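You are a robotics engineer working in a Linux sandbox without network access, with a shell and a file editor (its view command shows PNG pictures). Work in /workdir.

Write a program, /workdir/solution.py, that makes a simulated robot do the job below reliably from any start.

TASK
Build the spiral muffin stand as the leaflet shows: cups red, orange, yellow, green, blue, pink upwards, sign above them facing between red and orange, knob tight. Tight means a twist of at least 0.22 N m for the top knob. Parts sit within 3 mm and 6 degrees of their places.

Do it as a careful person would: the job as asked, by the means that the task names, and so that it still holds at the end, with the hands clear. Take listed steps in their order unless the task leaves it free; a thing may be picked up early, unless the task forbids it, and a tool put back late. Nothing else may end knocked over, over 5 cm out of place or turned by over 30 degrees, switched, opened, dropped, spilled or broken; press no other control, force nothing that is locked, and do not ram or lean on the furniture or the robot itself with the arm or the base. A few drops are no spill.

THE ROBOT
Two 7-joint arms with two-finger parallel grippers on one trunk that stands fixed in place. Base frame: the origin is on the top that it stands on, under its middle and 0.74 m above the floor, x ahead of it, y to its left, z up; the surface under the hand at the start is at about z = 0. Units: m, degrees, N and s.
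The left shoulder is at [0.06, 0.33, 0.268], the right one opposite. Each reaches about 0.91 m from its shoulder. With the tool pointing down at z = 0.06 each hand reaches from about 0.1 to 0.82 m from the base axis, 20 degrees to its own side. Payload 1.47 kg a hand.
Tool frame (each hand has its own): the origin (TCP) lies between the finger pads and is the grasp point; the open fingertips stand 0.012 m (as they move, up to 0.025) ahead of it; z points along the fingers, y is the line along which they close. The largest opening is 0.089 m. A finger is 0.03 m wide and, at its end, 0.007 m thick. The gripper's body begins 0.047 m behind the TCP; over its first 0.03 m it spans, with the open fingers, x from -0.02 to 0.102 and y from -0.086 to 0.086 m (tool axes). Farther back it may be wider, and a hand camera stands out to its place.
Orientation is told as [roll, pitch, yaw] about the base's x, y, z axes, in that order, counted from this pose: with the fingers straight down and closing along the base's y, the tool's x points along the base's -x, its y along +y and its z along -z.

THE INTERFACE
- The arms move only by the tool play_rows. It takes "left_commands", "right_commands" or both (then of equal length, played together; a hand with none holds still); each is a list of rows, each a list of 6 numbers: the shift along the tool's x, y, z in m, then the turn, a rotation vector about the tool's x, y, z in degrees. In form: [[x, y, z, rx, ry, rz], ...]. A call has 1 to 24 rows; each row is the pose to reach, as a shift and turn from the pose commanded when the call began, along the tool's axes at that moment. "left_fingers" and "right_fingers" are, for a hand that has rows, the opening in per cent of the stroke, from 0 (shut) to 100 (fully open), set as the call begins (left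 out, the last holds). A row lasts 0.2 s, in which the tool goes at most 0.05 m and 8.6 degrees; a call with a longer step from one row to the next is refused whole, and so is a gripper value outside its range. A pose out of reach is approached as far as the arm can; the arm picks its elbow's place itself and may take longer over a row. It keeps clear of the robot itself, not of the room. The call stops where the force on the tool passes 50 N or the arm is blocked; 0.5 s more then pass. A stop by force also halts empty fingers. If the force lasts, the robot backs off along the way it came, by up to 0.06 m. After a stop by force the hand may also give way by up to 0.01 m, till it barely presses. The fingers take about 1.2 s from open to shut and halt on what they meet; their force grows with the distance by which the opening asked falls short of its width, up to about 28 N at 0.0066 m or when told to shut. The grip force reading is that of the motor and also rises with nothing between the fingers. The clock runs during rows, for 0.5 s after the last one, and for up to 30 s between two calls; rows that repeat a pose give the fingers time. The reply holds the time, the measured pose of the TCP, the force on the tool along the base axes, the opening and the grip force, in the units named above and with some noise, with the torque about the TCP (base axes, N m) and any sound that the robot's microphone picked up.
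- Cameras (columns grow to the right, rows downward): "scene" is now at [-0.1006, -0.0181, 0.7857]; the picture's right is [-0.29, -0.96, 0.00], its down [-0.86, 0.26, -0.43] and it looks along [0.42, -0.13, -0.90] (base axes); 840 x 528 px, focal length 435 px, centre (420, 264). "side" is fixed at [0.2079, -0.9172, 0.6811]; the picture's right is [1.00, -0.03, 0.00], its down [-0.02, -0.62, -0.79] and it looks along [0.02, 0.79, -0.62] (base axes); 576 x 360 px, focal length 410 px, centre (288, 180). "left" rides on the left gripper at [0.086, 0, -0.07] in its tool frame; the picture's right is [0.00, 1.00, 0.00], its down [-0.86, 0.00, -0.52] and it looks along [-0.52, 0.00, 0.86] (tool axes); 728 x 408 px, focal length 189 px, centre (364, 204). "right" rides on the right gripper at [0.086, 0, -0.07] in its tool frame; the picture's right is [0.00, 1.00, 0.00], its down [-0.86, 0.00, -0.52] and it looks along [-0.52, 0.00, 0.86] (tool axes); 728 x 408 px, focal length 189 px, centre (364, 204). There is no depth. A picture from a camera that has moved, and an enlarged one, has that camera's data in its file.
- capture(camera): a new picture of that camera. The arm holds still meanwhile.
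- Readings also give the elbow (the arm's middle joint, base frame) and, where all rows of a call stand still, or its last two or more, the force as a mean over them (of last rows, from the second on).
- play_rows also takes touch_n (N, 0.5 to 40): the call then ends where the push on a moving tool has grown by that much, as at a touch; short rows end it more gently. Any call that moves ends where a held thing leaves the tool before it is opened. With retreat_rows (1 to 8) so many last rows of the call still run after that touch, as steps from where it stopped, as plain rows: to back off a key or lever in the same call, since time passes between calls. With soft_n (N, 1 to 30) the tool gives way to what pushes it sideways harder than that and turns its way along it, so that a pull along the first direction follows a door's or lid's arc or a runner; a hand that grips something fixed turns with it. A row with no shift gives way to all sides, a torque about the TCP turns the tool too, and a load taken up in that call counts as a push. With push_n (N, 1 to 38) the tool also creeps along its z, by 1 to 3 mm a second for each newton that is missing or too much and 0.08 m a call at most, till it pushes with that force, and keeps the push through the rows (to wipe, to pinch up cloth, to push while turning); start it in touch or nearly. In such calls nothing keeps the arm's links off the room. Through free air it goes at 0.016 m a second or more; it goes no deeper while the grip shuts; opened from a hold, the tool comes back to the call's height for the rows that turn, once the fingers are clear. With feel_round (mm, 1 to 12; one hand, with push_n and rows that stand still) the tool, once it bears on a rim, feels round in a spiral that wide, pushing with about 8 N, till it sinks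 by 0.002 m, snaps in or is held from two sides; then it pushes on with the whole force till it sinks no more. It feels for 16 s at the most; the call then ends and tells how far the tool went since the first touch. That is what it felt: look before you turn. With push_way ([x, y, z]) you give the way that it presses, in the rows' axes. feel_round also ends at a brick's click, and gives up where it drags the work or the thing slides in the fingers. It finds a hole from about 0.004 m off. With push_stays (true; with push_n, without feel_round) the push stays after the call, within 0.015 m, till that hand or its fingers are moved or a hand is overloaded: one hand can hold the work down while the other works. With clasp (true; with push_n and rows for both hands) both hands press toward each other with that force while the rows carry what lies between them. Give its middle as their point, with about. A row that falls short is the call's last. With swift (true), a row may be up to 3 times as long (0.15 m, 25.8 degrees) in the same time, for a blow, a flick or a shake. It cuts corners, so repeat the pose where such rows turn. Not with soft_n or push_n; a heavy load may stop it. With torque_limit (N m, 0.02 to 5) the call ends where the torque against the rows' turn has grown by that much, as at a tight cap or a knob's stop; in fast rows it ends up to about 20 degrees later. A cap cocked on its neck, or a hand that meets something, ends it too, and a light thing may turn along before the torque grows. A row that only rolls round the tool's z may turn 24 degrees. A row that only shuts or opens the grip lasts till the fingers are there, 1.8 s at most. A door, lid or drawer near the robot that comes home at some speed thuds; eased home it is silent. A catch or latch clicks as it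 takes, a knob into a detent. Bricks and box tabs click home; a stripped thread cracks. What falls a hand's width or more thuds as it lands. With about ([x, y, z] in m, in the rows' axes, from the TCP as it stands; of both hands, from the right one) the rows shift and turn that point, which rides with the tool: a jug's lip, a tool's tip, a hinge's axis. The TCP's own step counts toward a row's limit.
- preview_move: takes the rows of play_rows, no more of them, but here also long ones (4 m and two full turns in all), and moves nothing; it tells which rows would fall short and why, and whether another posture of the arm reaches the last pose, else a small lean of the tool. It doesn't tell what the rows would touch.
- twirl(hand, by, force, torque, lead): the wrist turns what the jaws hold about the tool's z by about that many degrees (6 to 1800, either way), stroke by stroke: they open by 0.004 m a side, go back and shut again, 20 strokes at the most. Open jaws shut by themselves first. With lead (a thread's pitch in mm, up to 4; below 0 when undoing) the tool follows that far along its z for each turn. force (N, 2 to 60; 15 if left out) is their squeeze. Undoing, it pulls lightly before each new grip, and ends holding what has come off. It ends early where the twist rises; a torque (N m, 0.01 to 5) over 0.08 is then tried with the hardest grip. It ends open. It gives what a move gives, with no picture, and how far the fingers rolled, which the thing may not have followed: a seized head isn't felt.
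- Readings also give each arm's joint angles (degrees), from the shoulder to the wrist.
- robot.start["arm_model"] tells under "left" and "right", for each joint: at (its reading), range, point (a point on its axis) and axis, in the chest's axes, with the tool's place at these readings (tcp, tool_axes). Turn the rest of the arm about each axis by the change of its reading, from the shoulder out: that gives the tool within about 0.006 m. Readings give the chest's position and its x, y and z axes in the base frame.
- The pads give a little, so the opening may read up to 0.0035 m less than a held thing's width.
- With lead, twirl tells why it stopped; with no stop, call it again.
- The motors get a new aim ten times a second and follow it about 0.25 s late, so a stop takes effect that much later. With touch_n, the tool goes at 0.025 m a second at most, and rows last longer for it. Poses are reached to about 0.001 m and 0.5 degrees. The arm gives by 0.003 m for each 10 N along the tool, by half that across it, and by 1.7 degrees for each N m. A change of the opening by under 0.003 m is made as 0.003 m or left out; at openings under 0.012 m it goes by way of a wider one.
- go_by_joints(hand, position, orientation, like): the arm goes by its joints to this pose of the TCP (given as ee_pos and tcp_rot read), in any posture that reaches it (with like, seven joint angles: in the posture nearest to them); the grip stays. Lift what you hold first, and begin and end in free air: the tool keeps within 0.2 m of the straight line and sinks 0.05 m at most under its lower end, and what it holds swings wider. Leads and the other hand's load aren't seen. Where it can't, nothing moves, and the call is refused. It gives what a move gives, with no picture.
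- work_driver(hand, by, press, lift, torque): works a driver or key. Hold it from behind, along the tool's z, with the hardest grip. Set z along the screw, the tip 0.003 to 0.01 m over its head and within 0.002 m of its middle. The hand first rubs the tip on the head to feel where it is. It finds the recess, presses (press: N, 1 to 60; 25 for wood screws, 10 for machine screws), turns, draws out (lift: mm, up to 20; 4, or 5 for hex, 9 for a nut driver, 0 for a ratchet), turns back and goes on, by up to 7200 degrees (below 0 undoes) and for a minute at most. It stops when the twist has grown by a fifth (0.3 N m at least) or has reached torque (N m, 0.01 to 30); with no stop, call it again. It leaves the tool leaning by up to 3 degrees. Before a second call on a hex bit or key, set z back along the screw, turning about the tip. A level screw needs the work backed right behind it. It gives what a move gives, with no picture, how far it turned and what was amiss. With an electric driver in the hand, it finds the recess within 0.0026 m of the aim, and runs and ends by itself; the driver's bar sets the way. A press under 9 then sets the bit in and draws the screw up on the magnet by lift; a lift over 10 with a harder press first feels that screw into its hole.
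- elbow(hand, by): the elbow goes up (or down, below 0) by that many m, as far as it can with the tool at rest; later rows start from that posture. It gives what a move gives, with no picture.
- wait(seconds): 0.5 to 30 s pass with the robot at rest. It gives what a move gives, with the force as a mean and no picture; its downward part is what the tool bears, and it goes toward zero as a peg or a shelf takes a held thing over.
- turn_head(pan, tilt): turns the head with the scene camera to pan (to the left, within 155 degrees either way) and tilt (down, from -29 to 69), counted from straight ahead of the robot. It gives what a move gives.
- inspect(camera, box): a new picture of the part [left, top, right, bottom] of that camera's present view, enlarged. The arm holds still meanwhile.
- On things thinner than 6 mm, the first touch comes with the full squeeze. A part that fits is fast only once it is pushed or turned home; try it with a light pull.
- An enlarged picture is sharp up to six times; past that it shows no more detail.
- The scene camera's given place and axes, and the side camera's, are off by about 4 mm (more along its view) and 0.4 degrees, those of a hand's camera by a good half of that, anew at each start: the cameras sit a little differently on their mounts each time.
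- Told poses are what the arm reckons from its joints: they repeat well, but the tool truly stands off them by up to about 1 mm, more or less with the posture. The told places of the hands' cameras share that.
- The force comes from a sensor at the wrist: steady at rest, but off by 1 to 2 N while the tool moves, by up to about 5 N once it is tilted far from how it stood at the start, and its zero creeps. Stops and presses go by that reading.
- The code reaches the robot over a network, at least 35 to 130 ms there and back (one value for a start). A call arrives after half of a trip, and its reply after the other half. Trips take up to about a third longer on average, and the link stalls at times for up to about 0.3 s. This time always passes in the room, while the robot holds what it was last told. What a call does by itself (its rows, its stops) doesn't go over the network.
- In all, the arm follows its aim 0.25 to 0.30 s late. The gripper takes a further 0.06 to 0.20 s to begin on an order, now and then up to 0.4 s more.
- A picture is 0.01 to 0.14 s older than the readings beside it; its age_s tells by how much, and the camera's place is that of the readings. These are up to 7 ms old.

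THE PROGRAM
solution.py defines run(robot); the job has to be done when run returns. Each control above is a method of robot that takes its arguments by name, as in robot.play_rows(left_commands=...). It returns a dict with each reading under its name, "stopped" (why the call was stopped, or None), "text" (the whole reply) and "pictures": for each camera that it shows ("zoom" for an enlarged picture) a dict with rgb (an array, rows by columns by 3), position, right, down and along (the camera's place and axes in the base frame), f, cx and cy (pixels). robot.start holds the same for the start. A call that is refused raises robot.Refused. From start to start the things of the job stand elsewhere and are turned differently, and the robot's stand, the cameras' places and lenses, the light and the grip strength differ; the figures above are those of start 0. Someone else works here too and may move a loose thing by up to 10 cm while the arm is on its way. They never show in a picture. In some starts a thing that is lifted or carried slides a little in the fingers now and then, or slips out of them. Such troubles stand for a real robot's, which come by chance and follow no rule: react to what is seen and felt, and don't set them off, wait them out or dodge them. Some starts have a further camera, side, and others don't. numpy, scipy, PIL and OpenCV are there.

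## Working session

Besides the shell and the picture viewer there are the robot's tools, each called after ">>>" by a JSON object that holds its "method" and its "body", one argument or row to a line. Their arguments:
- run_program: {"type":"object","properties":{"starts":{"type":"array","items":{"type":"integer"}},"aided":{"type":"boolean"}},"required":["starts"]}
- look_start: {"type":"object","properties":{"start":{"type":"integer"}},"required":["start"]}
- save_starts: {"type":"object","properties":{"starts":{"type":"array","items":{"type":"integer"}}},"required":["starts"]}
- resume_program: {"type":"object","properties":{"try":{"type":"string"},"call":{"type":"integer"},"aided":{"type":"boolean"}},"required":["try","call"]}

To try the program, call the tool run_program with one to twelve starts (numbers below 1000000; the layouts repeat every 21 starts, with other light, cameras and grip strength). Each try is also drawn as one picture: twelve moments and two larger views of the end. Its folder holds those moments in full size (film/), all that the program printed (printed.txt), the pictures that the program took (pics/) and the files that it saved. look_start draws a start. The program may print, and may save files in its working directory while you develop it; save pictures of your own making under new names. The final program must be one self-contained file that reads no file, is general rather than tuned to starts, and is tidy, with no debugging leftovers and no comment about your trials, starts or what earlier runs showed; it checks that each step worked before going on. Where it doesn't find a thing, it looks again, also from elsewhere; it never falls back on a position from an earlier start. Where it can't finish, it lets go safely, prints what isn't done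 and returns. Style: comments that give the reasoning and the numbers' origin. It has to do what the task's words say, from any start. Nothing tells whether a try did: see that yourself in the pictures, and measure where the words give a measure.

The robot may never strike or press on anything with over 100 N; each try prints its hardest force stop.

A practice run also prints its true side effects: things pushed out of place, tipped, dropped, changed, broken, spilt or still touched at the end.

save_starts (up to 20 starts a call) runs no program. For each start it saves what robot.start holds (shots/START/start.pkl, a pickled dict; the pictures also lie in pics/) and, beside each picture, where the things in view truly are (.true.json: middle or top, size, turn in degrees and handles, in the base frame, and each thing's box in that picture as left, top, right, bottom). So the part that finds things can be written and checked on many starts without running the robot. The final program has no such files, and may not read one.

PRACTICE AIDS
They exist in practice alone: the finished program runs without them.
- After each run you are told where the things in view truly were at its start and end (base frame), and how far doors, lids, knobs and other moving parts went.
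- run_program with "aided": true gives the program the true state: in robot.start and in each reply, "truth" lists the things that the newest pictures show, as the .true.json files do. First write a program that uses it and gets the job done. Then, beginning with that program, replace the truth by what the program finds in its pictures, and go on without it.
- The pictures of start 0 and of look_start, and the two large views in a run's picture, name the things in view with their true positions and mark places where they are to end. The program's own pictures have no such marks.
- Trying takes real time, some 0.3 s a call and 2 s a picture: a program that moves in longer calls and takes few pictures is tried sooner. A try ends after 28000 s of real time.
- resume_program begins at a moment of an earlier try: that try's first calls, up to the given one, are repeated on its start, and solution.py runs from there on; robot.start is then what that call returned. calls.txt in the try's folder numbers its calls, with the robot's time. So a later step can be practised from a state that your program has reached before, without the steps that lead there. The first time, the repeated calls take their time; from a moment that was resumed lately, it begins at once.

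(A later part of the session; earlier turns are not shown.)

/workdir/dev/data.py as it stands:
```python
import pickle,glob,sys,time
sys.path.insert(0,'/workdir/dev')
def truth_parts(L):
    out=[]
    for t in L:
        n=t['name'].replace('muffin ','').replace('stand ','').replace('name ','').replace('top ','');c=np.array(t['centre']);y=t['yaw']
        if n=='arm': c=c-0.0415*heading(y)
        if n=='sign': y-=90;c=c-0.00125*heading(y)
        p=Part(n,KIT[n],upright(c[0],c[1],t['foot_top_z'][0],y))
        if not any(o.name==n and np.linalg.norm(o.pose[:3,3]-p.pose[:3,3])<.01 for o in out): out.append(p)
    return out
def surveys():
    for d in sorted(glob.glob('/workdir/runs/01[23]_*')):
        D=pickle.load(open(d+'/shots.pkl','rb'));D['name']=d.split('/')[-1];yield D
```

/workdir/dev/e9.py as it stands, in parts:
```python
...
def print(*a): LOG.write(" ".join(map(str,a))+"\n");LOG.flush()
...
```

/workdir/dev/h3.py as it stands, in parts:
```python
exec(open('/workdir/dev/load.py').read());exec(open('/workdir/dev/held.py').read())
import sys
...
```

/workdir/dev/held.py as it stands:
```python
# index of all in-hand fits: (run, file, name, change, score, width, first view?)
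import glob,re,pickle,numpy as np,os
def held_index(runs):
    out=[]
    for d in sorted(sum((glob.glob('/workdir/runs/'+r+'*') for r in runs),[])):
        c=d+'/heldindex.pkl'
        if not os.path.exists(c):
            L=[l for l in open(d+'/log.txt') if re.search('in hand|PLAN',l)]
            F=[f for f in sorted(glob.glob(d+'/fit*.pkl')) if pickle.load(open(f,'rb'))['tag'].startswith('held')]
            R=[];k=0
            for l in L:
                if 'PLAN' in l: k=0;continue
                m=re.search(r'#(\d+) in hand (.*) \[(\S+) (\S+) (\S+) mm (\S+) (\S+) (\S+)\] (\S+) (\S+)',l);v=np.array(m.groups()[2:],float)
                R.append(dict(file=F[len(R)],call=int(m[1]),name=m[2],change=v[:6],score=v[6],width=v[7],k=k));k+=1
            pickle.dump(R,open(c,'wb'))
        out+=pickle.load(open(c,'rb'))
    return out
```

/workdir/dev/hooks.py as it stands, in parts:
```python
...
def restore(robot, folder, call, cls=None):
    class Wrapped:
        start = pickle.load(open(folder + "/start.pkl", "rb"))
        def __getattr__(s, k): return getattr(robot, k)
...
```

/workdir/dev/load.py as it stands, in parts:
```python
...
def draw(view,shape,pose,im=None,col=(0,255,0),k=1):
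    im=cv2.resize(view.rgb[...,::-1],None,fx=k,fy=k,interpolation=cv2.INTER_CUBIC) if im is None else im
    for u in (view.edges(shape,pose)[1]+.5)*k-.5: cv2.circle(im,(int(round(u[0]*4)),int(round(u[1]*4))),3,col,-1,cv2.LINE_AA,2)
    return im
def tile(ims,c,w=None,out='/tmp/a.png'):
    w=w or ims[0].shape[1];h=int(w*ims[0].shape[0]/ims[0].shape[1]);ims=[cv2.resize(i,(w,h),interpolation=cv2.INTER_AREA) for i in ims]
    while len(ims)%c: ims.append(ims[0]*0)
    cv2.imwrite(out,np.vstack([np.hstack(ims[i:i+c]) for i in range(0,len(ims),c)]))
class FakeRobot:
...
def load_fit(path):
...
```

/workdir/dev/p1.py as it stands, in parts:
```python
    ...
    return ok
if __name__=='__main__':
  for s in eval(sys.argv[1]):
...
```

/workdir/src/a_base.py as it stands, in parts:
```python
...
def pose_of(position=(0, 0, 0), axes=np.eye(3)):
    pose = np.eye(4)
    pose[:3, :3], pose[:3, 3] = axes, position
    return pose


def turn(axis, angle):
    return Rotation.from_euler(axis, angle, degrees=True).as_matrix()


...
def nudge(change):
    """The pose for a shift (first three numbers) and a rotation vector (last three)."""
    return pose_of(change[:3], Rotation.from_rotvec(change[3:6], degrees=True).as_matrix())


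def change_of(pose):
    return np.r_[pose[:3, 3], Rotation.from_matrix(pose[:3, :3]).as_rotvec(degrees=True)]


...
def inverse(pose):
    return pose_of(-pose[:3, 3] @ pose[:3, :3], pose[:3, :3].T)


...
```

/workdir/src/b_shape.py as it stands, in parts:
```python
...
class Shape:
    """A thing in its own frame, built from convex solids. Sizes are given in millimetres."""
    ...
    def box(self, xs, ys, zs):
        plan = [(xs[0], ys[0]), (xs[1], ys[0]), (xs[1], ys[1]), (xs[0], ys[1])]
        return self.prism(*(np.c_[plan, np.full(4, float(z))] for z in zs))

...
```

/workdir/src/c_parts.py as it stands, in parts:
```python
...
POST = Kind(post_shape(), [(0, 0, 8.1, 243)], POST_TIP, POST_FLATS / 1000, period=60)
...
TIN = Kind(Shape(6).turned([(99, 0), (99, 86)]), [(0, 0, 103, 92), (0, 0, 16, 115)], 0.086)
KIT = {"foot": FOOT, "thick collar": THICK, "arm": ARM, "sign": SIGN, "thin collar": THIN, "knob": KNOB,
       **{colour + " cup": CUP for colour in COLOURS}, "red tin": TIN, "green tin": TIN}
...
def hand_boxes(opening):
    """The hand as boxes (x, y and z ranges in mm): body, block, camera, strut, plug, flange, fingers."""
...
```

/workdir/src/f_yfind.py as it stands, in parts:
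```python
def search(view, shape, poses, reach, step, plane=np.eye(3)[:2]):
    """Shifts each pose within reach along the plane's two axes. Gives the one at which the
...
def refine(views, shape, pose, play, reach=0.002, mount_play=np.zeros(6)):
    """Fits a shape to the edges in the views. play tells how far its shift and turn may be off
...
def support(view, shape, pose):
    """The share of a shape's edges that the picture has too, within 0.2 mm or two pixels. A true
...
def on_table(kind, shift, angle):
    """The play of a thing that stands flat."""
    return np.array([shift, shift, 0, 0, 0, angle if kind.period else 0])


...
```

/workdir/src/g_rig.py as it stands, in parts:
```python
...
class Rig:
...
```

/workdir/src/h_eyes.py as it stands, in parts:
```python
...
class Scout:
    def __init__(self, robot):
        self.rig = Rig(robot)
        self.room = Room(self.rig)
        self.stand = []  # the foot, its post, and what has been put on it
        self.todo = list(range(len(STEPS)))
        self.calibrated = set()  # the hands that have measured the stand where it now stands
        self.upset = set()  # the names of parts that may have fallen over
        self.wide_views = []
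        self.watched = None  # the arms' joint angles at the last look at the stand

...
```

View /tmp/a.png

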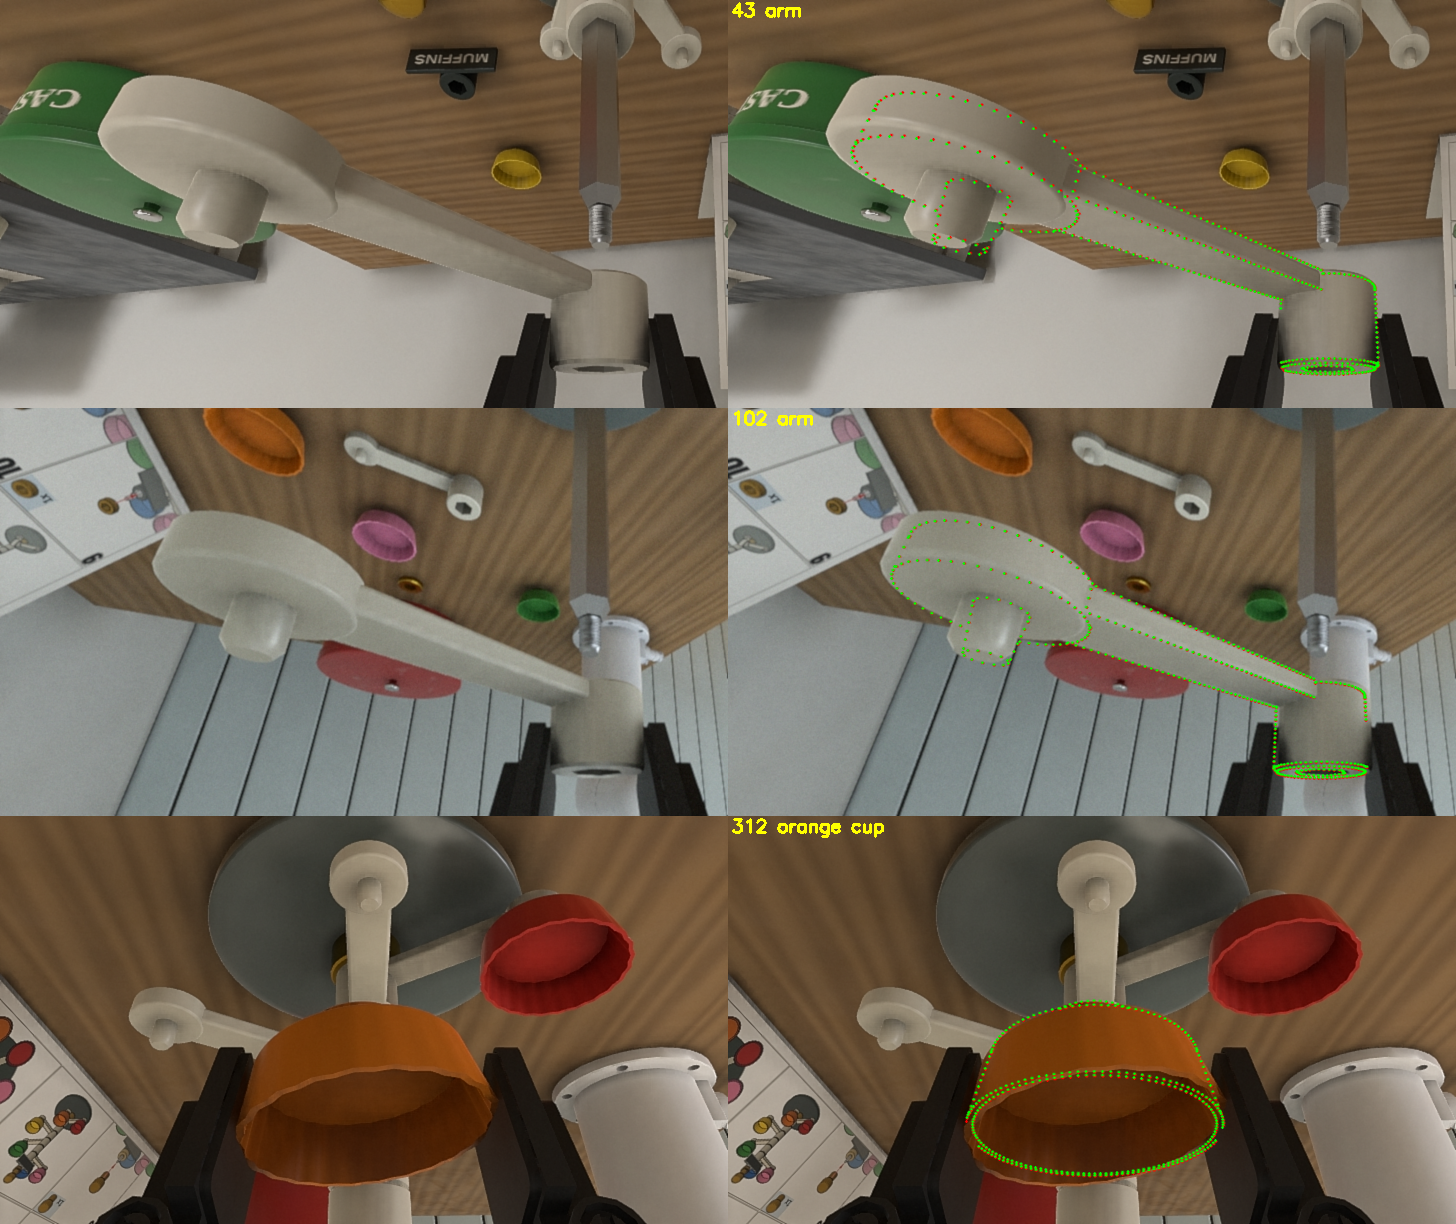

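```bash
cd /workdir; cat > dev/h4.py <<'E'
exec(open('/workdir/dev/load.py').read());exec(open('/workdir/dev/held.py').read())
import sys,time
from multiprocessing import Pool
cv2.setNumThreads(1)
I=held_index(['038'])
def one(i):
    r=I[i];D=load_fit(r['file']);c=r['change']*[.001,.001,.001,1,1,1];fr=D['pose']@inverse(nudge(c));v=D['views'][0];S=D['shape']
    keyed=r['name'] in('arm','sign','thick collar','thin collar')
    tight=refine([v],S,fr,np.array([.0005,.0015,.0005,.1,.3,.3*keyed]))[0]
    free=np.array([.004,.0015,.004,1,6,3*keyed])
    out=[tight,refine([v],S,tight,free,0.003)[0]]
    starts=[tight@pose_of(axes=turn('y',a)@turn('z',b)) for a in range(-24,25,3) for b in ((-6,-3,0,3,6) if r['name']=='arm' else (0,))]
    p=search(v,S,starts,0.009,0.0008,fr[:3,:3:2].T)[1]
    out.append(refine([v],S,p,free)[0])
    return [(change_of(inverse(fr)@p)*[1000,1000,1000,1,1,1],support(v,S,p)) for p in out]
if __name__=='__main__':
    t=time.time();K=[i for i,r in enumerate(I) if r['k']==0]
    R=dict(zip(K,Pool(2).map(one,K)));pickle.dump(R,open('/tmp/h4.pkl','wb'));print(time.time()-t)
E
OMP_NUM_THREADS=1 python dev/h4.py; cat > dev/h5.py <<'E'
exec(open('/workdir/dev/held.py').read())
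np.set_printoptions(precision=1,suppress=True,floatmode='fixed',linewidth=200)
I=held_index(['038']);R=pickle.load(open('/tmp/h4.pkl','rb'))
for kind in('arm','cup','thick','thin','sign','knob'):
    K=[i for i in R if kind in I[i]['name']];A=np.array([R[i][1][0] for i in K])
    print(kind,len(K),'med',np.median(A,0),'mad',1.48*np.median(np.abs(A-np.median(A,0)),0))
    for i in K:
        (t,st),(f,sf),(a,sa)=R[i]
        if max(sf,sa)-st>.05 or np.hypot(f[0],f[2])>2: print('  ',i,I[i]['file'].split('/')[-2][-2:],'%.2f'%st,'free',f,'%.2f'%sf,'alt',a,'%.2f'%sa)
E
python dev/h5.py
```

```text
25.283733367919922
arm 76 med [ 1.0  0.1 -0.1 -0.0  0.8 -0.1] mad [1.7 0.7 0.4 0.6 1.2 1.3]
   2 24 0.63 free [ 0.6  1.8  0.4 -0.7  1.2  1.6] 0.69 alt [-0.2  1.6  0.0 -0.1  0.2  0.8] 0.66
   4 24 0.62 free [ 2.8 -0.1 -0.3 -0.3  2.1 -3.6] 0.58 alt [ 4.1 -0.2 -0.3 -0.4  3.2 -5.9] 0.62
   6 24 0.70 free [ 3.1 -0.3 -0.7  0.1  2.2 -1.6] 0.63 alt [ 2.4 -0.3 -0.9 -0.3 -0.1 -1.2] 0.71
   8 24 0.35 free [-0.9 -0.4  0.6  0.2  8.3  2.5] 0.73 alt [ 1.8 -0.4 -0.5  1.0 11.2  6.8] 0.72
   34 26 0.56 free [ 1.0 -1.0  0.3  1.2  0.6 -0.1] 0.65 alt [ 4.6 -0.4 -0.9  0.6  0.4  0.8] 0.67
   40 26 0.68 free [ 4.7 -0.8  0.1 -0.0  1.7 -2.3] 0.75 alt [ 4.7 -0.8  0.3  0.2  1.4 -2.6] 0.77
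   42 26 0.59 free [-1.6 -1.2  0.0 -0.1  0.1  0.5] 0.54 alt [-2.9 -1.3  0.2 -0.3  0.1 -0.0] 0.69
   44 26 0.47 free [-1.5 -1.3 -0.0 -0.5 -1.3  0.5] 0.70 alt [-2.2 -1.4  0.0 -0.5 -1.8  1.3] 0.74
   46 26 0.75 free [ 3.5 -0.5  0.1  0.4  1.5  1.3] 0.76 alt [ 2.3 -0.3 -0.2  0.2 -0.5  0.8] 0.73
   68 32 0.55 free [ 0.0  0.2  0.2 -0.9  0.9  1.8] 0.63 alt [ 0.3  0.4  0.2 -0.9  0.9  2.0] 0.64
   70 32 0.52 free [-1.3  0.8 -0.3 -0.7  0.4  0.3] 0.65 alt [-1.4  0.8 -0.3 -0.6  0.4  0.3] 0.65
   72 32 0.62 free [ 0.6 -0.4 -0.0 -0.1 -0.2  1.0] 0.73 alt [-0.7 -0.3  0.3 -0.2  3.3  7.8] 0.71
   76 32 0.23 free [-1.6 -0.1 -1.9 -0.7  6.7 -1.5] 0.33 alt [-6.5  0.3 -1.3 -0.1  7.0  5.3] 0.42
   77 32 0.62 free [ 4.3 -1.3 -0.6  0.1 -0.2  0.8] 0.75 alt [ 7.8 -1.5 -0.6  0.2  2.2  2.4] 0.62
   79 32 0.66 free [ 3.8 -1.6 -0.7  0.7  0.7  0.8] 0.78 alt [ 6.5 -1.4 -0.8  0.3  0.6  2.0] 0.72
   103 34 0.53 free [-1.2  0.1 -0.7  1.1  1.7 -1.3] 0.61 alt [-1.9 -0.0 -0.7  0.7  3.7 -3.9] 0.60
   107 34 0.52 free [ 0.2  2.0 -0.3 -0.1  0.3  1.0] 0.72 alt [ 2.5  1.9 -0.4 -0.3  3.9  7.3] 0.65
   111 34 0.64 free [ 1.8  0.8 -0.2  0.4 -0.2  1.9] 0.70 alt [ 1.8  1.8 -0.3  0.2 -0.8  1.3] 0.79
   113 34 0.63 free [ 1.8 -1.8  0.0  0.0  0.2 -1.0] 0.77 alt [ 3.1 -1.7 -0.1  0.1  0.1 -1.5] 0.86
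   141 36 0.68 free [ 2.3  0.1 -0.5 -0.0  0.3  0.8] 0.76 alt [ 2.3  0.1 -0.5  0.2  0.7  3.6] 0.80
   145 36 0.66 free [ 3.4  0.3 -0.7 -0.0  2.0 -1.8] 0.75 alt [ 4.7  0.3 -1.0 -0.1  1.7 -2.8] 0.77
   169 37 0.43 free [ 3.4 -0.6 -0.4  0.2  0.8 -1.0] 0.71 alt [ 3.5 -0.6 -0.5  0.2  0.8 -1.0] 0.72
   171 37 0.72 free [ 3.9 -0.4 -0.1  0.1  1.6  2.6] 0.70 alt [ 3.0 -0.5 -0.4  0.5 -0.1  1.9] 0.73
   175 37 0.51 free [-0.2  0.4  0.3  1.0  2.7 -1.9] 0.58 alt [ 2.2  1.2  0.0  0.3  0.7 -1.7] 0.51
   177 37 0.56 free [ 1.1  0.2  0.6  0.8 -0.0  0.8] 0.63 alt [ 1.1  0.3  0.3  0.5 -0.0  0.8] 0.66
   201 38 0.53 free [-0.5  2.4  0.1 -1.3  0.1 -0.1] 0.66 alt [ 0.9  2.0 -0.4 -1.6  0.7 -0.7] 0.66
   203 38 0.47 free [ 1.8  0.1 -1.0  0.3  2.4 -3.1] 0.65 alt [ 2.1  0.3 -1.2 -0.1  0.7 -2.4] 0.81
   205 38 0.69 free [ 2.5 -0.4 -0.1  0.6  1.7 -1.7] 0.63 alt [ 2.3 -0.3 -0.2  0.6  1.3 -1.5] 0.65
   207 38 0.69 free [ 4.0  0.2 -0.4 -0.5  1.5 -1.5] 0.80 alt [ 5.1  0.2 -0.8 -0.4  0.3 -2.1] 0.77
   211 38 0.47 free [ 0.5  1.2 -1.0 -1.2  2.1  0.5] 0.62 alt [-3.0  1.0 -0.8  0.0 -0.2 -2.2] 0.52
   233 40 0.64 free [ 3.4  0.7 -0.2  0.1 -0.3 -0.2] 0.77 alt [ 4.3  0.6 -0.3  0.0 -0.4  0.1] 0.78
   235 40 0.67 free [ 3.3  0.1 -0.2  0.2  2.0 -2.4] 0.67 alt [ 5.7  0.2 -0.5 -0.1  2.2 -4.6] 0.66
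   243 40 0.77 free [ 3.9  1.3 -0.5 -0.0 -0.4  1.1] 0.85 alt [ 6.5  1.1 -0.8 -0.2 -0.5  2.2] 0.83
   265 43 0.60 free [ 2.1 -0.0 -0.1 -0.5  1.5  1.6] 0.60 alt [ 1.1 -0.1 -0.3  0.0  0.3  0.3] 0.60
   271 43 0.66 free [ 2.2  0.7 -0.2 -1.6  1.8  0.4] 0.69 alt [ 2.6  0.4 -0.2 -0.4  3.4  6.3] 0.63
   273 43 0.55 free [ 1.7  0.0 -0.6  0.1  3.2  0.1] 0.59 alt [ 1.9  0.0 -1.0  0.2  0.7 -1.2] 0.72
   301 46 0.45 free [ 2.2  0.0 -1.1 -0.0  3.6 -2.9] 0.55 alt [ 3.9  0.2 -1.4 -0.2  3.2 -4.9] 0.61
   305 46 0.71 free [ 3.9 -0.4 -0.0  0.4  1.6 -2.6] 0.73 alt [ 3.9 -0.4 -0.2  0.3  1.2 -2.0] 0.71
   331 49 0.31 free [-0.2  0.4  1.9 -0.1  0.8 -0.3] 0.38 alt [ 0.6 -0.0 -0.5 -0.4 21.0 -3.1] 0.62
   337 49 0.55 free [ 2.4  0.7 -0.4 -1.4  2.2  0.3] 0.73 alt [ 2.5  0.2 -0.6 -0.1  3.3  6.4] 0.72
   363 54 0.61 free [ 1.5  1.3 -0.6  0.1 -0.2 -1.5] 0.76 alt [ 0.6  1.5 -0.4 -0.1  3.1 -8.4] 0.76
   365 54 0.56 free [ 0.5 -1.0  0.1  1.3  0.7 -0.4] 0.62 alt [ 0.5 -0.9 -0.1  1.1  0.8 -0.4] 0.63
   369 54 0.52 free [ 4.2  1.2 -0.4 -1.0  2.3 -1.9] 0.67 alt [ 9.7  0.3 -1.5 -0.3  0.7 -3.8] 0.68
   371 54 0.68 free [ 1.2  0.1 -0.6  0.1  0.5  0.1] 0.74 alt [ 5.4 -0.2 -1.1  0.1 -0.1  2.4] 0.68
   373 54 0.72 free [ 2.8  0.1 -0.8 -0.1  1.4  2.8] 0.69 alt [ 4.6 -0.0 -0.9  0.0  2.0  4.4] 0.69
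cup 73 med [ 0.2 -0.1 -0.1  0.0  0.0 -0.0] mad [0.9 0.6 0.4 0.2 0.5 0.0]
   50 26 0.44 free [-3.0 -1.2  0.1  0.3 -0.1 -0.0] 0.76 alt [-3.0 -1.4 -0.2 -0.1 -0.1  0.0] 0.84
   52 26 0.73 free [-1.0 -1.4 -0.3  0.3 -1.2  0.0] 0.83 alt [-0.9 -1.5 -0.3  0.3 -1.3  0.0] 0.84
   54 26 0.73 free [-0.3 -1.4 -0.4 -0.0 -0.4  0.0] 0.79 alt [-0.3 -1.4 -0.5 -0.1 -0.4 -0.0] 0.79
   58 26 0.78 free [-0.4  1.6 -0.2  0.2  0.4 -0.0] 0.84 alt [-0.4  1.6 -0.2  0.2  0.3 -0.0] 0.84
   81 32 0.43 free [1.2 0.4 0.6 2.7 0.0 0.0] 0.79 alt [1.3 0.5 0.6 2.4 0.1 0.0] 0.76
   83 32 0.72 free [-2.2 -1.5 -0.4  0.1  0.2  0.0] 0.85 alt [-2.2 -1.5 -0.4  0.1  0.2  0.0] 0.86
   85 32 0.56 free [ 0.5 -1.2  1.5 -2.4 -0.1 -0.0] 0.71 alt [ 0.5 -1.2  1.6 -2.6  0.3 -0.0] 0.72
   87 32 0.77 free [-1.4  1.6 -0.2 -0.1  0.4 -0.0] 0.77 alt [-1.3  1.5 -0.4 -0.1  0.1  0.0] 0.82
   117 34 0.78 free [ 1.8  0.5 -0.2  0.3  0.0 -0.0] 0.84 alt [ 1.8  0.5 -0.2  0.2  0.0 -0.0] 0.86
   119 34 0.62 free [-0.3 -1.0  1.4  2.0 -0.5  0.0] 0.82 alt [-0.5 -0.9  1.5  2.0 -0.3  0.0] 0.82
   121 34 0.51 free [-2.4  1.7  0.1  1.0 -0.4  0.0] 0.80 alt [-1.6  1.4 -0.9  1.0 -1.3  0.0] 0.65
   147 36 0.77 free [ 0.7  0.0 -0.1 -0.3 -0.6 -0.0] 0.82 alt [ 0.7  0.0 -0.1 -0.2 -0.7 -0.0] 0.82
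   181 37 0.88 free [ 2.0 -0.1 -0.0 -0.4 -0.3 -0.0] 0.94 alt [ 2.2 -0.2 -0.0 -0.4 -0.3 -0.0] 0.94
   183 37 0.80 free [-2.1  0.3 -0.1  0.0 -0.1  0.0] 0.84 alt [-2.1  0.3 -0.1  0.0 -0.1  0.0] 0.84
   185 37 0.77 free [ 1.2  1.5 -0.8  0.1  0.1 -0.0] 0.88 alt [ 1.3  1.5 -0.8  0.1  0.1 -0.0] 0.88
   187 37 0.71 free [-0.4  1.0  0.3 -0.1 -1.4 -0.0] 0.86 alt [-0.4  0.9  0.3 -0.2 -1.4 -0.0] 0.85
   189 37 0.83 free [ 2.9  0.7  0.0  0.3  0.6 -0.0] 0.93 alt [ 3.1  0.7 -0.0  0.3  0.6 -0.0] 0.93
   213 38 0.75 free [ 2.1 -0.3 -0.6 -0.3  0.0  0.0] 0.84 alt [ 2.2 -0.3 -0.6 -0.3 -0.0  0.0] 0.85
   215 38 0.63 free [ 2.9  1.5 -0.1  0.2  0.1 -0.0] 0.90 alt [ 3.0  1.5 -0.2  0.1  0.1 -0.0] 0.93
   219 38 0.81 free [ 2.0 -1.6 -0.4 -0.2  0.5  0.0] 0.91 alt [ 2.1 -1.6 -0.4 -0.2  0.5  0.0] 0.91
   247 40 0.59 free [-1.8  1.4  0.2  0.4 -0.0 -0.0] 0.85 alt [-1.9  1.4  0.2  0.2 -0.4 -0.0] 0.92
   279 43 0.78 free [ 1.0 -0.5 -0.5  0.1  0.0 -0.0] 0.84 alt [ 1.0 -0.5 -0.6  0.1  0.0 -0.0] 0.84
   281 43 0.82 free [ 0.4 -0.4 -0.1 -0.2  0.2  0.0] 0.88 alt [ 0.5 -0.4 -0.2 -0.2  0.2  0.0] 0.86
   311 46 0.49 free [-1.9 -0.1  1.4 -4.1 -2.0  0.0] 0.65 alt [ 1.2  0.4 -0.8 -1.8 -2.7 -0.0] 0.56
   317 46 0.48 free [ 0.3 -0.1 -0.4  0.6  3.5 -0.0] 0.90 alt [ 0.3 -0.2 -0.4  0.6  3.5 -0.0] 0.89
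   319 46 0.87 free [ 0.8 -0.1 -0.4  0.1  0.1 -0.0] 0.93 alt [ 0.8 -0.1 -0.4  0.1  0.1 -0.0] 0.92
   347 49 0.42 free [ 0.9  0.1  1.2  3.3 -1.7  0.0] 0.83 alt [ 0.9  0.1  1.2  3.2 -1.8  0.1] 0.84
   379 54 0.62 free [ 3.2  1.4 -0.9 -0.0  0.2  0.0] 0.90 alt [ 3.3  1.4 -1.0 -0.1  0.2  0.0] 0.90
thick 12 med [ 0.4  0.0 -0.3  0.1 -0.0 -0.1] mad [0.8 0.6 0.3 0.1 0.3 0.1]
   0 24 0.85 free [-1.3  1.7 -0.2  0.0 -0.1 -0.0] 0.93 alt [-1.2  1.7 -0.2  0.0 -0.1 -0.0] 0.93
   32 26 0.32 free [-0.4 -1.7 -1.9 -0.1  1.8 -0.0] 0.61 alt [-0.8 -1.7 -2.2  0.1 -0.5  0.2] 0.96
   99 34 0.84 free [ 1.9 -0.1 -0.1  0.2 -0.0  0.2] 0.91 alt [ 7.8 -0.0 -2.4 -0.1  5.2 -0.0] 0.52
thin 12 med [ 1.7 -0.1 -2.0 -0.0 -0.0 -0.0] mad [0.4 0.6 0.3 0.1 0.4 0.1]
   28 24 0.69 free [ 2.0 -0.2 -1.9 -0.2 -0.3 -0.1] 0.86 alt [ 2.0 -0.2 -1.9 -0.2 -0.2 -0.0] 0.86
   62 26 0.69 free [ 1.6 -1.8 -2.0  0.1  0.1  0.1] 0.83 alt [ 1.6 -1.8 -2.0  0.0  0.2  0.1] 0.85
   95 32 0.73 free [ 1.5  0.5 -2.1 -0.2  0.1  0.2] 0.85 alt [ 1.5  0.5 -2.1 -0.2  0.4  0.1] 0.84
   129 34 0.72 free [ 2.1 -0.2 -1.8  0.2  0.6  0.3] 0.84 alt [ 2.2 -0.2 -1.8  0.2  0.6  0.3] 0.86
   161 36 0.66 free [ 1.7  0.5 -2.5 -0.1 -0.1 -0.1] 0.78 alt [ 1.9  0.4 -2.8 -0.1 -0.9 -0.0] 0.84
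   195 37 0.76 free [ 1.3 -0.2 -2.0  0.1 -0.6  0.0] 0.89 alt [ 1.4 -0.2 -2.0  0.1 -0.5  0.0] 0.86
   227 38 0.60 free [ 2.4  0.9 -2.3 -0.0 -0.4 -0.3] 0.77 alt [ 2.4  0.9 -2.2 -0.0  0.0 -0.3] 0.80
   291 43 0.72 free [ 1.8 -0.2 -2.0 -0.0 -0.2  0.1] 0.82 alt [ 1.8 -0.2 -1.9  0.1  0.5  0.2] 0.86
   325 46 0.87 free [ 1.6 -0.5 -1.6 -0.0  0.4 -0.0] 0.83 alt [ 1.8 -0.5 -1.7 -0.1  0.2 -0.0] 0.83
   357 49 0.64 free [ 2.7 -0.1 -2.0  0.0  0.2 -0.0] 0.86 alt [ 2.7 -0.1 -2.0 -0.0  0.4  0.0] 0.86
   389 54 0.59 free [ 1.9  0.2 -3.0 -0.2 -0.3 -0.6] 0.83 alt [ 1.9  0.2 -2.9 -0.3  0.4 -0.5] 0.84
sign 12 med [ 0.5 -0.1 -0.5 -0.3 -0.2 -0.2] mad [0.5 0.5 0.6 0.2 0.1 0.3]
   93 32 0.49 free [-3.1 -0.2 -0.6 -0.4 -0.3 -0.1] 0.86 alt [-3.1 -0.2 -0.6 -0.4 -0.5 -0.1] 0.86
   159 36 0.39 free [-2.0 -1.8  1.4 -0.1  4.9 -0.2] 0.51 alt [-2.2 -0.8 -4.2 -0.8 -0.4 -1.0] 0.86
   225 38 0.47 free [ 0.2 -0.3 -1.8 -1.1 -2.0 -0.9] 0.52 alt [ 5.1 -0.5 -0.1 -0.6 -0.2  0.2] 0.86
   323 46 0.79 free [ 1.2  0.3 -1.5 -1.1  0.4 -0.4] 0.88 alt [ 1.2  0.3 -1.6 -1.1  0.4 -0.4] 0.88
knob 12 med [ 0.6 -0.2  0.4  0.1  1.6 -0.0] mad [0.9 0.4 0.7 0.2 0.2 0.0]
   30 24 0.86 free [ 0.7 -0.2  0.4  0.1  1.8  0.0] 0.95 alt [ 0.7 -0.2  0.4  0.1  1.8  0.0] 0.94
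   64 26 0.86 free [-0.1 -1.5  0.6  0.0  1.7 -0.0] 0.92 alt [-0.0 -1.5  0.6  0.0  1.8 -0.0] 0.92
   97 32 0.84 free [ 0.1 -0.4  1.0  0.1  1.5 -0.0] 0.88 alt [ 0.2 -0.4  1.0  0.1  1.7 -0.0] 0.90
   131 34 0.85 free [ 0.7 -0.1  0.3  0.0  1.9 -0.0] 0.94 alt [ 0.7 -0.1  0.3  0.0  1.9  0.0] 0.94
   197 37 0.85 free [ 0.6 -1.4  0.8  0.3  1.5 -0.0] 0.92 alt [ 0.7 -1.4  0.7  0.3  1.5 -0.0] 0.93
   229 38 0.70 free [ 1.2  0.1 -0.3  0.2  2.3 -0.0] 0.87 alt [ 1.3  0.1 -0.3  0.1  2.5 -0.0] 0.87
   327 46 0.35 free [-0.6 -1.3 -2.5  0.8  1.6  0.0] 0.66 alt [ -8.6  -0.4  -1.3   0.0 -23.9   0.0] 0.64
   359 49 0.85 free [ 0.6  1.6  0.5 -0.1  1.7  0.0] 0.95 alt [ 1.3  1.5 -0.2  0.1  2.7 -0.0] 0.86
   391 54 0.83 free [ 1.3 -0.1 -0.3 -0.1  1.6 -0.0] 0.92 alt [ 1.4 -0.1 -0.3 -0.2  1.7  0.0] 0.92
```

```bash
cd /workdir; cat > dev/h6.py <<'E'
exec(open('/workdir/dev/load.py').read());exec(open('/workdir/dev/held.py').read())
import sys
I=held_index(['038'])
ims=[]
for i in eval(sys.argv[1]):
    r=I[i];D=load_fit(r['file']);c=r['change']*[.001,.001,.001,1,1,1];fr=D['pose']@inverse(nudge(c));v=D['views'][0]
    im=draw(v,D['shape'],fr,col=(0,0,255))
    S=Shape(2)
    for b in hand_boxes(round(r['width'],3))[-8:]: S.box(*b)
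    v.blockers=[];im=draw(v,S,np.eye(4),im)
    cv2.putText(im,'%d %s %s'%(i,r['name'],v.camera),(3,16),0,.6,(0,255,255),2);ims+=[im]
tile(ims,2)
E
python dev/h6.py "[185,191,215,219,189,379]"
```

```text
(no output)
```

View /tmp/a.png

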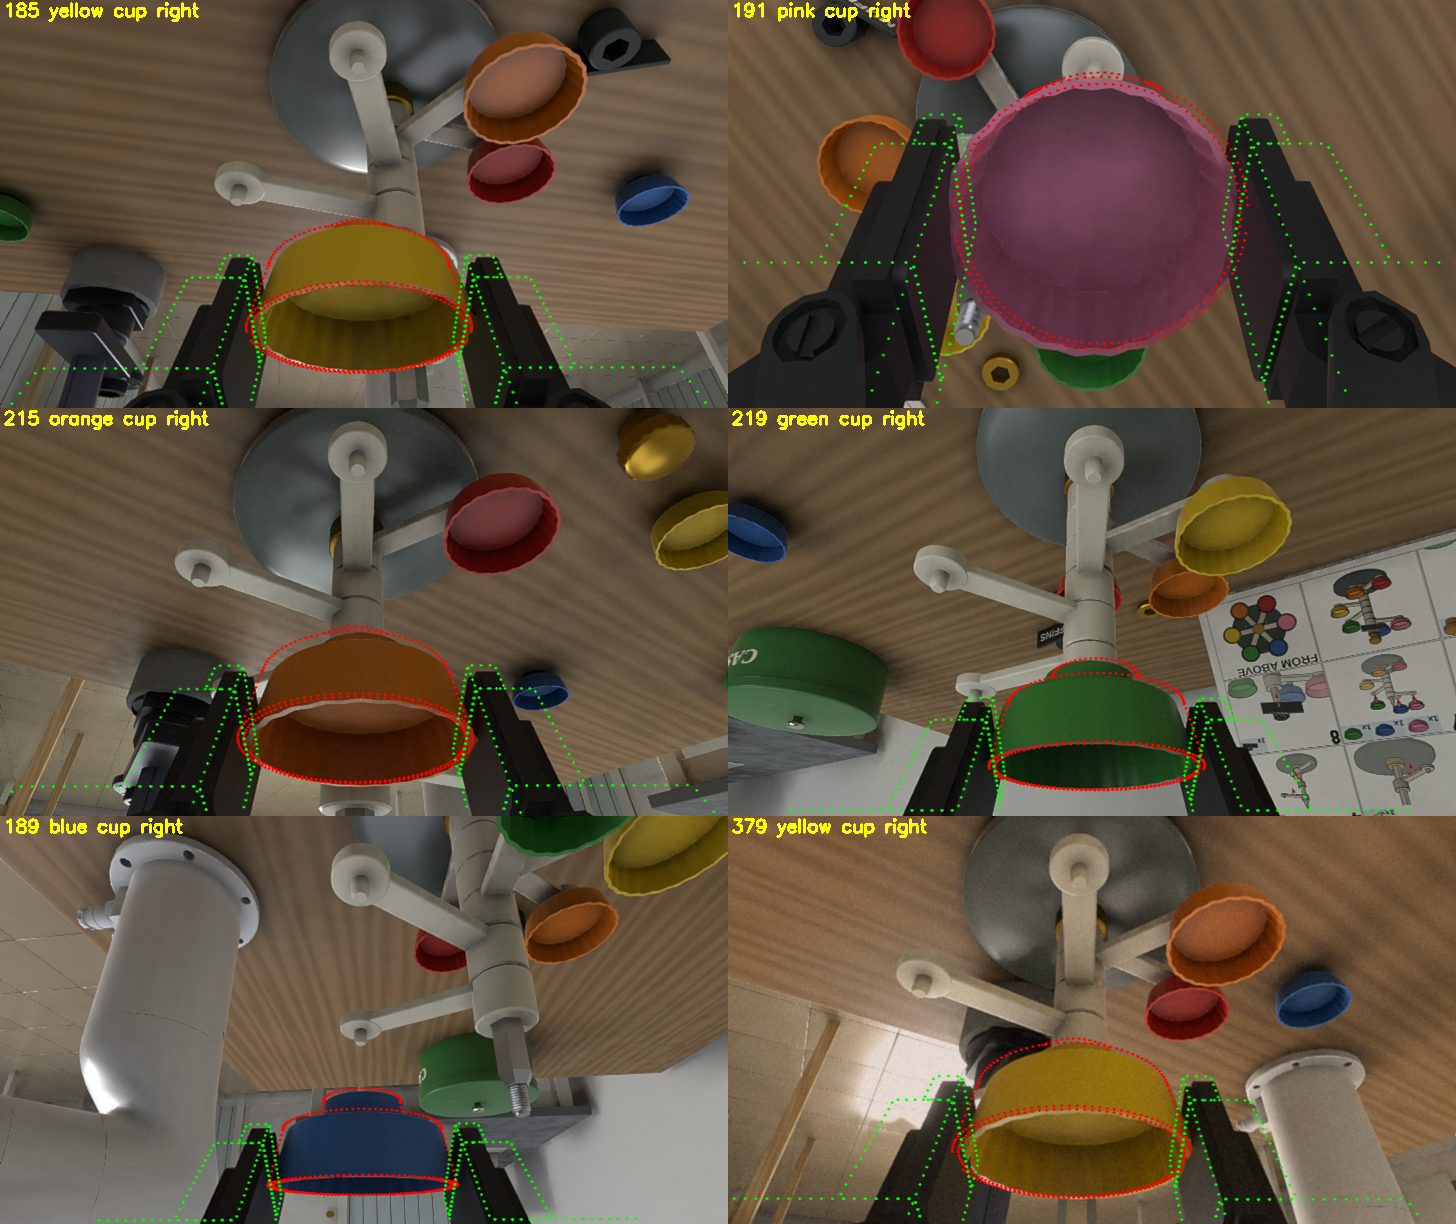

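```bash
cd /workdir; cat > dev/h7.py <<'E'
exec(open('/workdir/dev/held.py').read())
from scipy.spatial.transform import Rotation
np.set_printoptions(precision=2,suppress=True,floatmode='fixed',linewidth=200)
I=held_index(['038_start37','038_start38'])
for r in I:
    if r['k']==0:
        v=pickle.load(open(r['file'],'rb'))['views'][0]
        print(r['file'].split('/')[-2][-2:],v['camera'],r['name'],v['pose'][:3,3]*1000,Rotation.from_matrix(v['pose'][:3,:3]).as_euler('xyz',degrees=True),r['change'][:3])
E
python dev/h7.py | sort -s -k1,2
```

```text
37 left arm [ 84.27  -2.61 -71.25] [-30.97   0.03  89.89] [ 5.79  0.34 -0.96]
37 left arm [ 84.00  -2.42 -71.34] [-30.95   0.09  89.87] [ 0.38 -0.50  0.05]
37 right thick collar [ 85.05   0.36 -70.47] [-30.93   0.02  90.19] [0.13 1.27 0.34]
37 right arm [ 86.68  -1.29 -71.89] [-30.82   0.01  90.12] [-0.38  0.00 -0.23]
37 right arm [ 85.28   0.31 -70.73] [-30.90   0.04  90.20] [-0.08  1.27  0.01]
37 right arm [ 85.49   0.42 -70.81] [-30.93   0.09  90.20] [-0.25  0.35  0.26]
37 right arm [ 84.44  -0.48 -70.37] [-30.91   0.11  90.14] [0.77 0.33 0.19]
37 right arm [ 86.83  -0.64 -72.26] [-30.79   0.04  90.14] [ 0.10  0.10 -0.21]
37 right red cup [ 86.34  -1.19 -72.09] [-30.81   0.01  90.11] [ 0.47 -0.16  0.17]
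37 right orange cup [ 87.00  -0.52 -71.80] [-30.82   0.03  90.17] [-0.89  0.21 -0.64]
37 right yellow cup [ 86.58   0.57 -71.13] [-30.90   0.03  90.16] [ 0.41  1.40 -0.35]
37 right green cup [ 84.70   0.00 -70.93] [-30.95   0.07  90.20] [-0.23  0.75  0.27]
37 right blue cup [ 85.01  -0.17 -70.32] [-30.92   0.03  90.23] [0.57 0.46 0.24]
37 right pink cup [ 86.39  -2.30 -71.27] [-30.92  -0.10  90.12] [ 0.54 -1.52  0.83]
37 right sign [ 86.45   0.57 -71.40] [-30.87   0.07  90.17] [0.65 1.08 0.05]
37 right thin collar [ 84.85  -1.13 -70.95] [-30.98   0.02  90.13] [ 0.08 -0.26 -0.58]
37 right knob [ 86.82  -2.12 -70.95] [-30.93  -0.01  90.12] [ 0.47 -1.30  0.57]
38 left thick collar [ 86.76   0.96 -73.58] [-30.81  -0.32  90.20] [ 0.11  0.60 -0.22]
38 left arm [ 86.93   0.82 -73.29] [-30.79  -0.43  90.07] [ 2.48  0.23 -1.22]
38 left arm [ 87.26   0.40 -73.54] [-31.03  -0.28  90.18] [ 0.67 -0.13 -0.41]
38 left arm [ 86.84   0.48 -73.47] [-31.00  -0.29  90.13] [ 0.34  0.05 -0.23]
38 left red cup [ 86.77   0.38 -73.41] [-30.94  -0.23  90.23] [ 0.83 -0.18  0.05]
38 left yellow cup [ 87.21   0.39 -73.19] [-31.06  -0.38  90.10] [ 0.14 -0.10 -0.14]
38 left blue cup [ 86.67   1.23 -73.35] [-30.78  -0.35  90.12] [-0.07  0.73 -0.45]
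38 left knob [ 86.65   0.52 -73.35] [-30.93  -0.22  90.19] [0.34 0.05 0.09]
38 right arm [ 85.16   0.49 -66.16] [-31.05   0.16  90.03] [ 0.11  1.33 -0.29]
38 right arm [ 84.05  -2.45 -65.52] [-30.99   0.08  89.86] [ 0.18 -1.14 -0.08]
38 right arm [ 86.38  -0.40 -66.87] [-30.99   0.25  90.07] [ 0.11  0.60 -0.21]
38 right orange cup [ 84.55   0.14 -66.19] [-31.12   0.19  89.94] [0.40 0.68 0.55]
38 right green cup [ 84.52  -2.88 -65.95] [-30.90   0.08  89.87] [ 0.82 -1.45 -0.10]
38 right pink cup [ 86.91  -0.58 -66.30] [-31.00   0.32  89.97] [0.43 0.83 0.28]
38 right sign [ 83.59  -1.45 -66.52] [-31.04   0.05  89.95] [ 6.80 -0.52 -1.64]
38 right thin collar [ 87.12  -0.53 -66.35] [-30.98   0.29  89.99] [ 0.45  0.90 -0.29]
```

```bash
cd /workdir; cat > dev/h8.py <<'E'
exec(open('/workdir/dev/load.py').read())
import glob
np.set_printoptions(precision=2,suppress=True,floatmode='fixed',linewidth=200)
for d in sorted(glob.glob('/workdir/runs/038*')):
    st=pickle.load(open(d+'/start.pkl','rb'));rig=Rig(FakeRobot(st));n=0
    for f in sorted(glob.glob(d+'/fit*.pkl')):
        D=pickle.load(open(f,'rb'))
        if D['tag']!='calibrate': continue
        D=load_fit(f);V=D['views'];h=V[0].camera;out=[]
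        mount=inverse(V[0].told)@V[0].pose
        for mode in (0,1):
            for v in V: v.pose=(v.blockers[-1][1]@rig.eyes[h] if mode else v.told)@mount
            pose=D['pose']
            for reach in (.004,.003,.0015):
                pose,ch=refine(V,D['shape'],pose,on_table(POST,.01,5),reach,np.array([.002,.002,.003,.2,.2,.2]))
                for v in V: v.pose=v.pose@nudge(ch)
            res=[np.linalg.norm(change_of(inverse(pose)@refine([v],D['shape'],pose,np.array([.002,.002,0,0,0,0]),.002)[0])[:3])*1000 for v in V]
            out.append((np.mean([support(v,D['shape'],pose) for v in V]),np.sqrt(np.mean(np.square(res)))))
        print(d[-2:],h,len(V),np.array(out).ravel());n+=1
        if n==2: break
E
OMP_NUM_THREADS=1 python dev/h8.py | sort -s -k2,2
```

```text
24 left 6 [0.90 0.23 0.90 0.15]
26 left 6 [0.88 0.08 0.87 0.14]
32 left 6 [0.88 0.16 0.77 0.34]
34 left 6 [0.92 0.22 0.93 0.15]
36 left 6 [0.86 0.29 0.87 0.20]
37 left 6 [0.91 0.16 0.81 0.22]
38 left 6 [0.79 0.23 0.89 0.30]
40 left 6 [0.85 0.20 0.84 0.31]
43 left 6 [0.92 0.09 0.86 0.24]
46 left 6 [0.90 0.17 0.89 0.18]
49 left 6 [0.88 0.24 0.91 0.21]
54 left 6 [0.81 0.21 0.70 0.34]
24 right 6 [0.90 0.21 0.88 0.34]
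26 right 6 [0.89 0.19 0.79 0.70]
32 right 6 [0.88 0.27 0.82 0.33]
34 right 6 [0.86 0.12 0.86 0.18]
36 right 6 [0.88 0.19 0.87 0.25]
37 right 6 [0.92 0.30 0.91 0.19]
38 right 6 [0.90 0.18 0.77 0.47]
40 right 6 [0.90 0.14 0.77 0.33]
43 right 3 [0.92 0.14 0.91 0.08]
46 right 6 [0.87 0.28 0.85 0.40]
49 right 6 [0.83 0.27 0.89 0.28]
54 right 6 [0.89 0.18 0.90 0.13]
```

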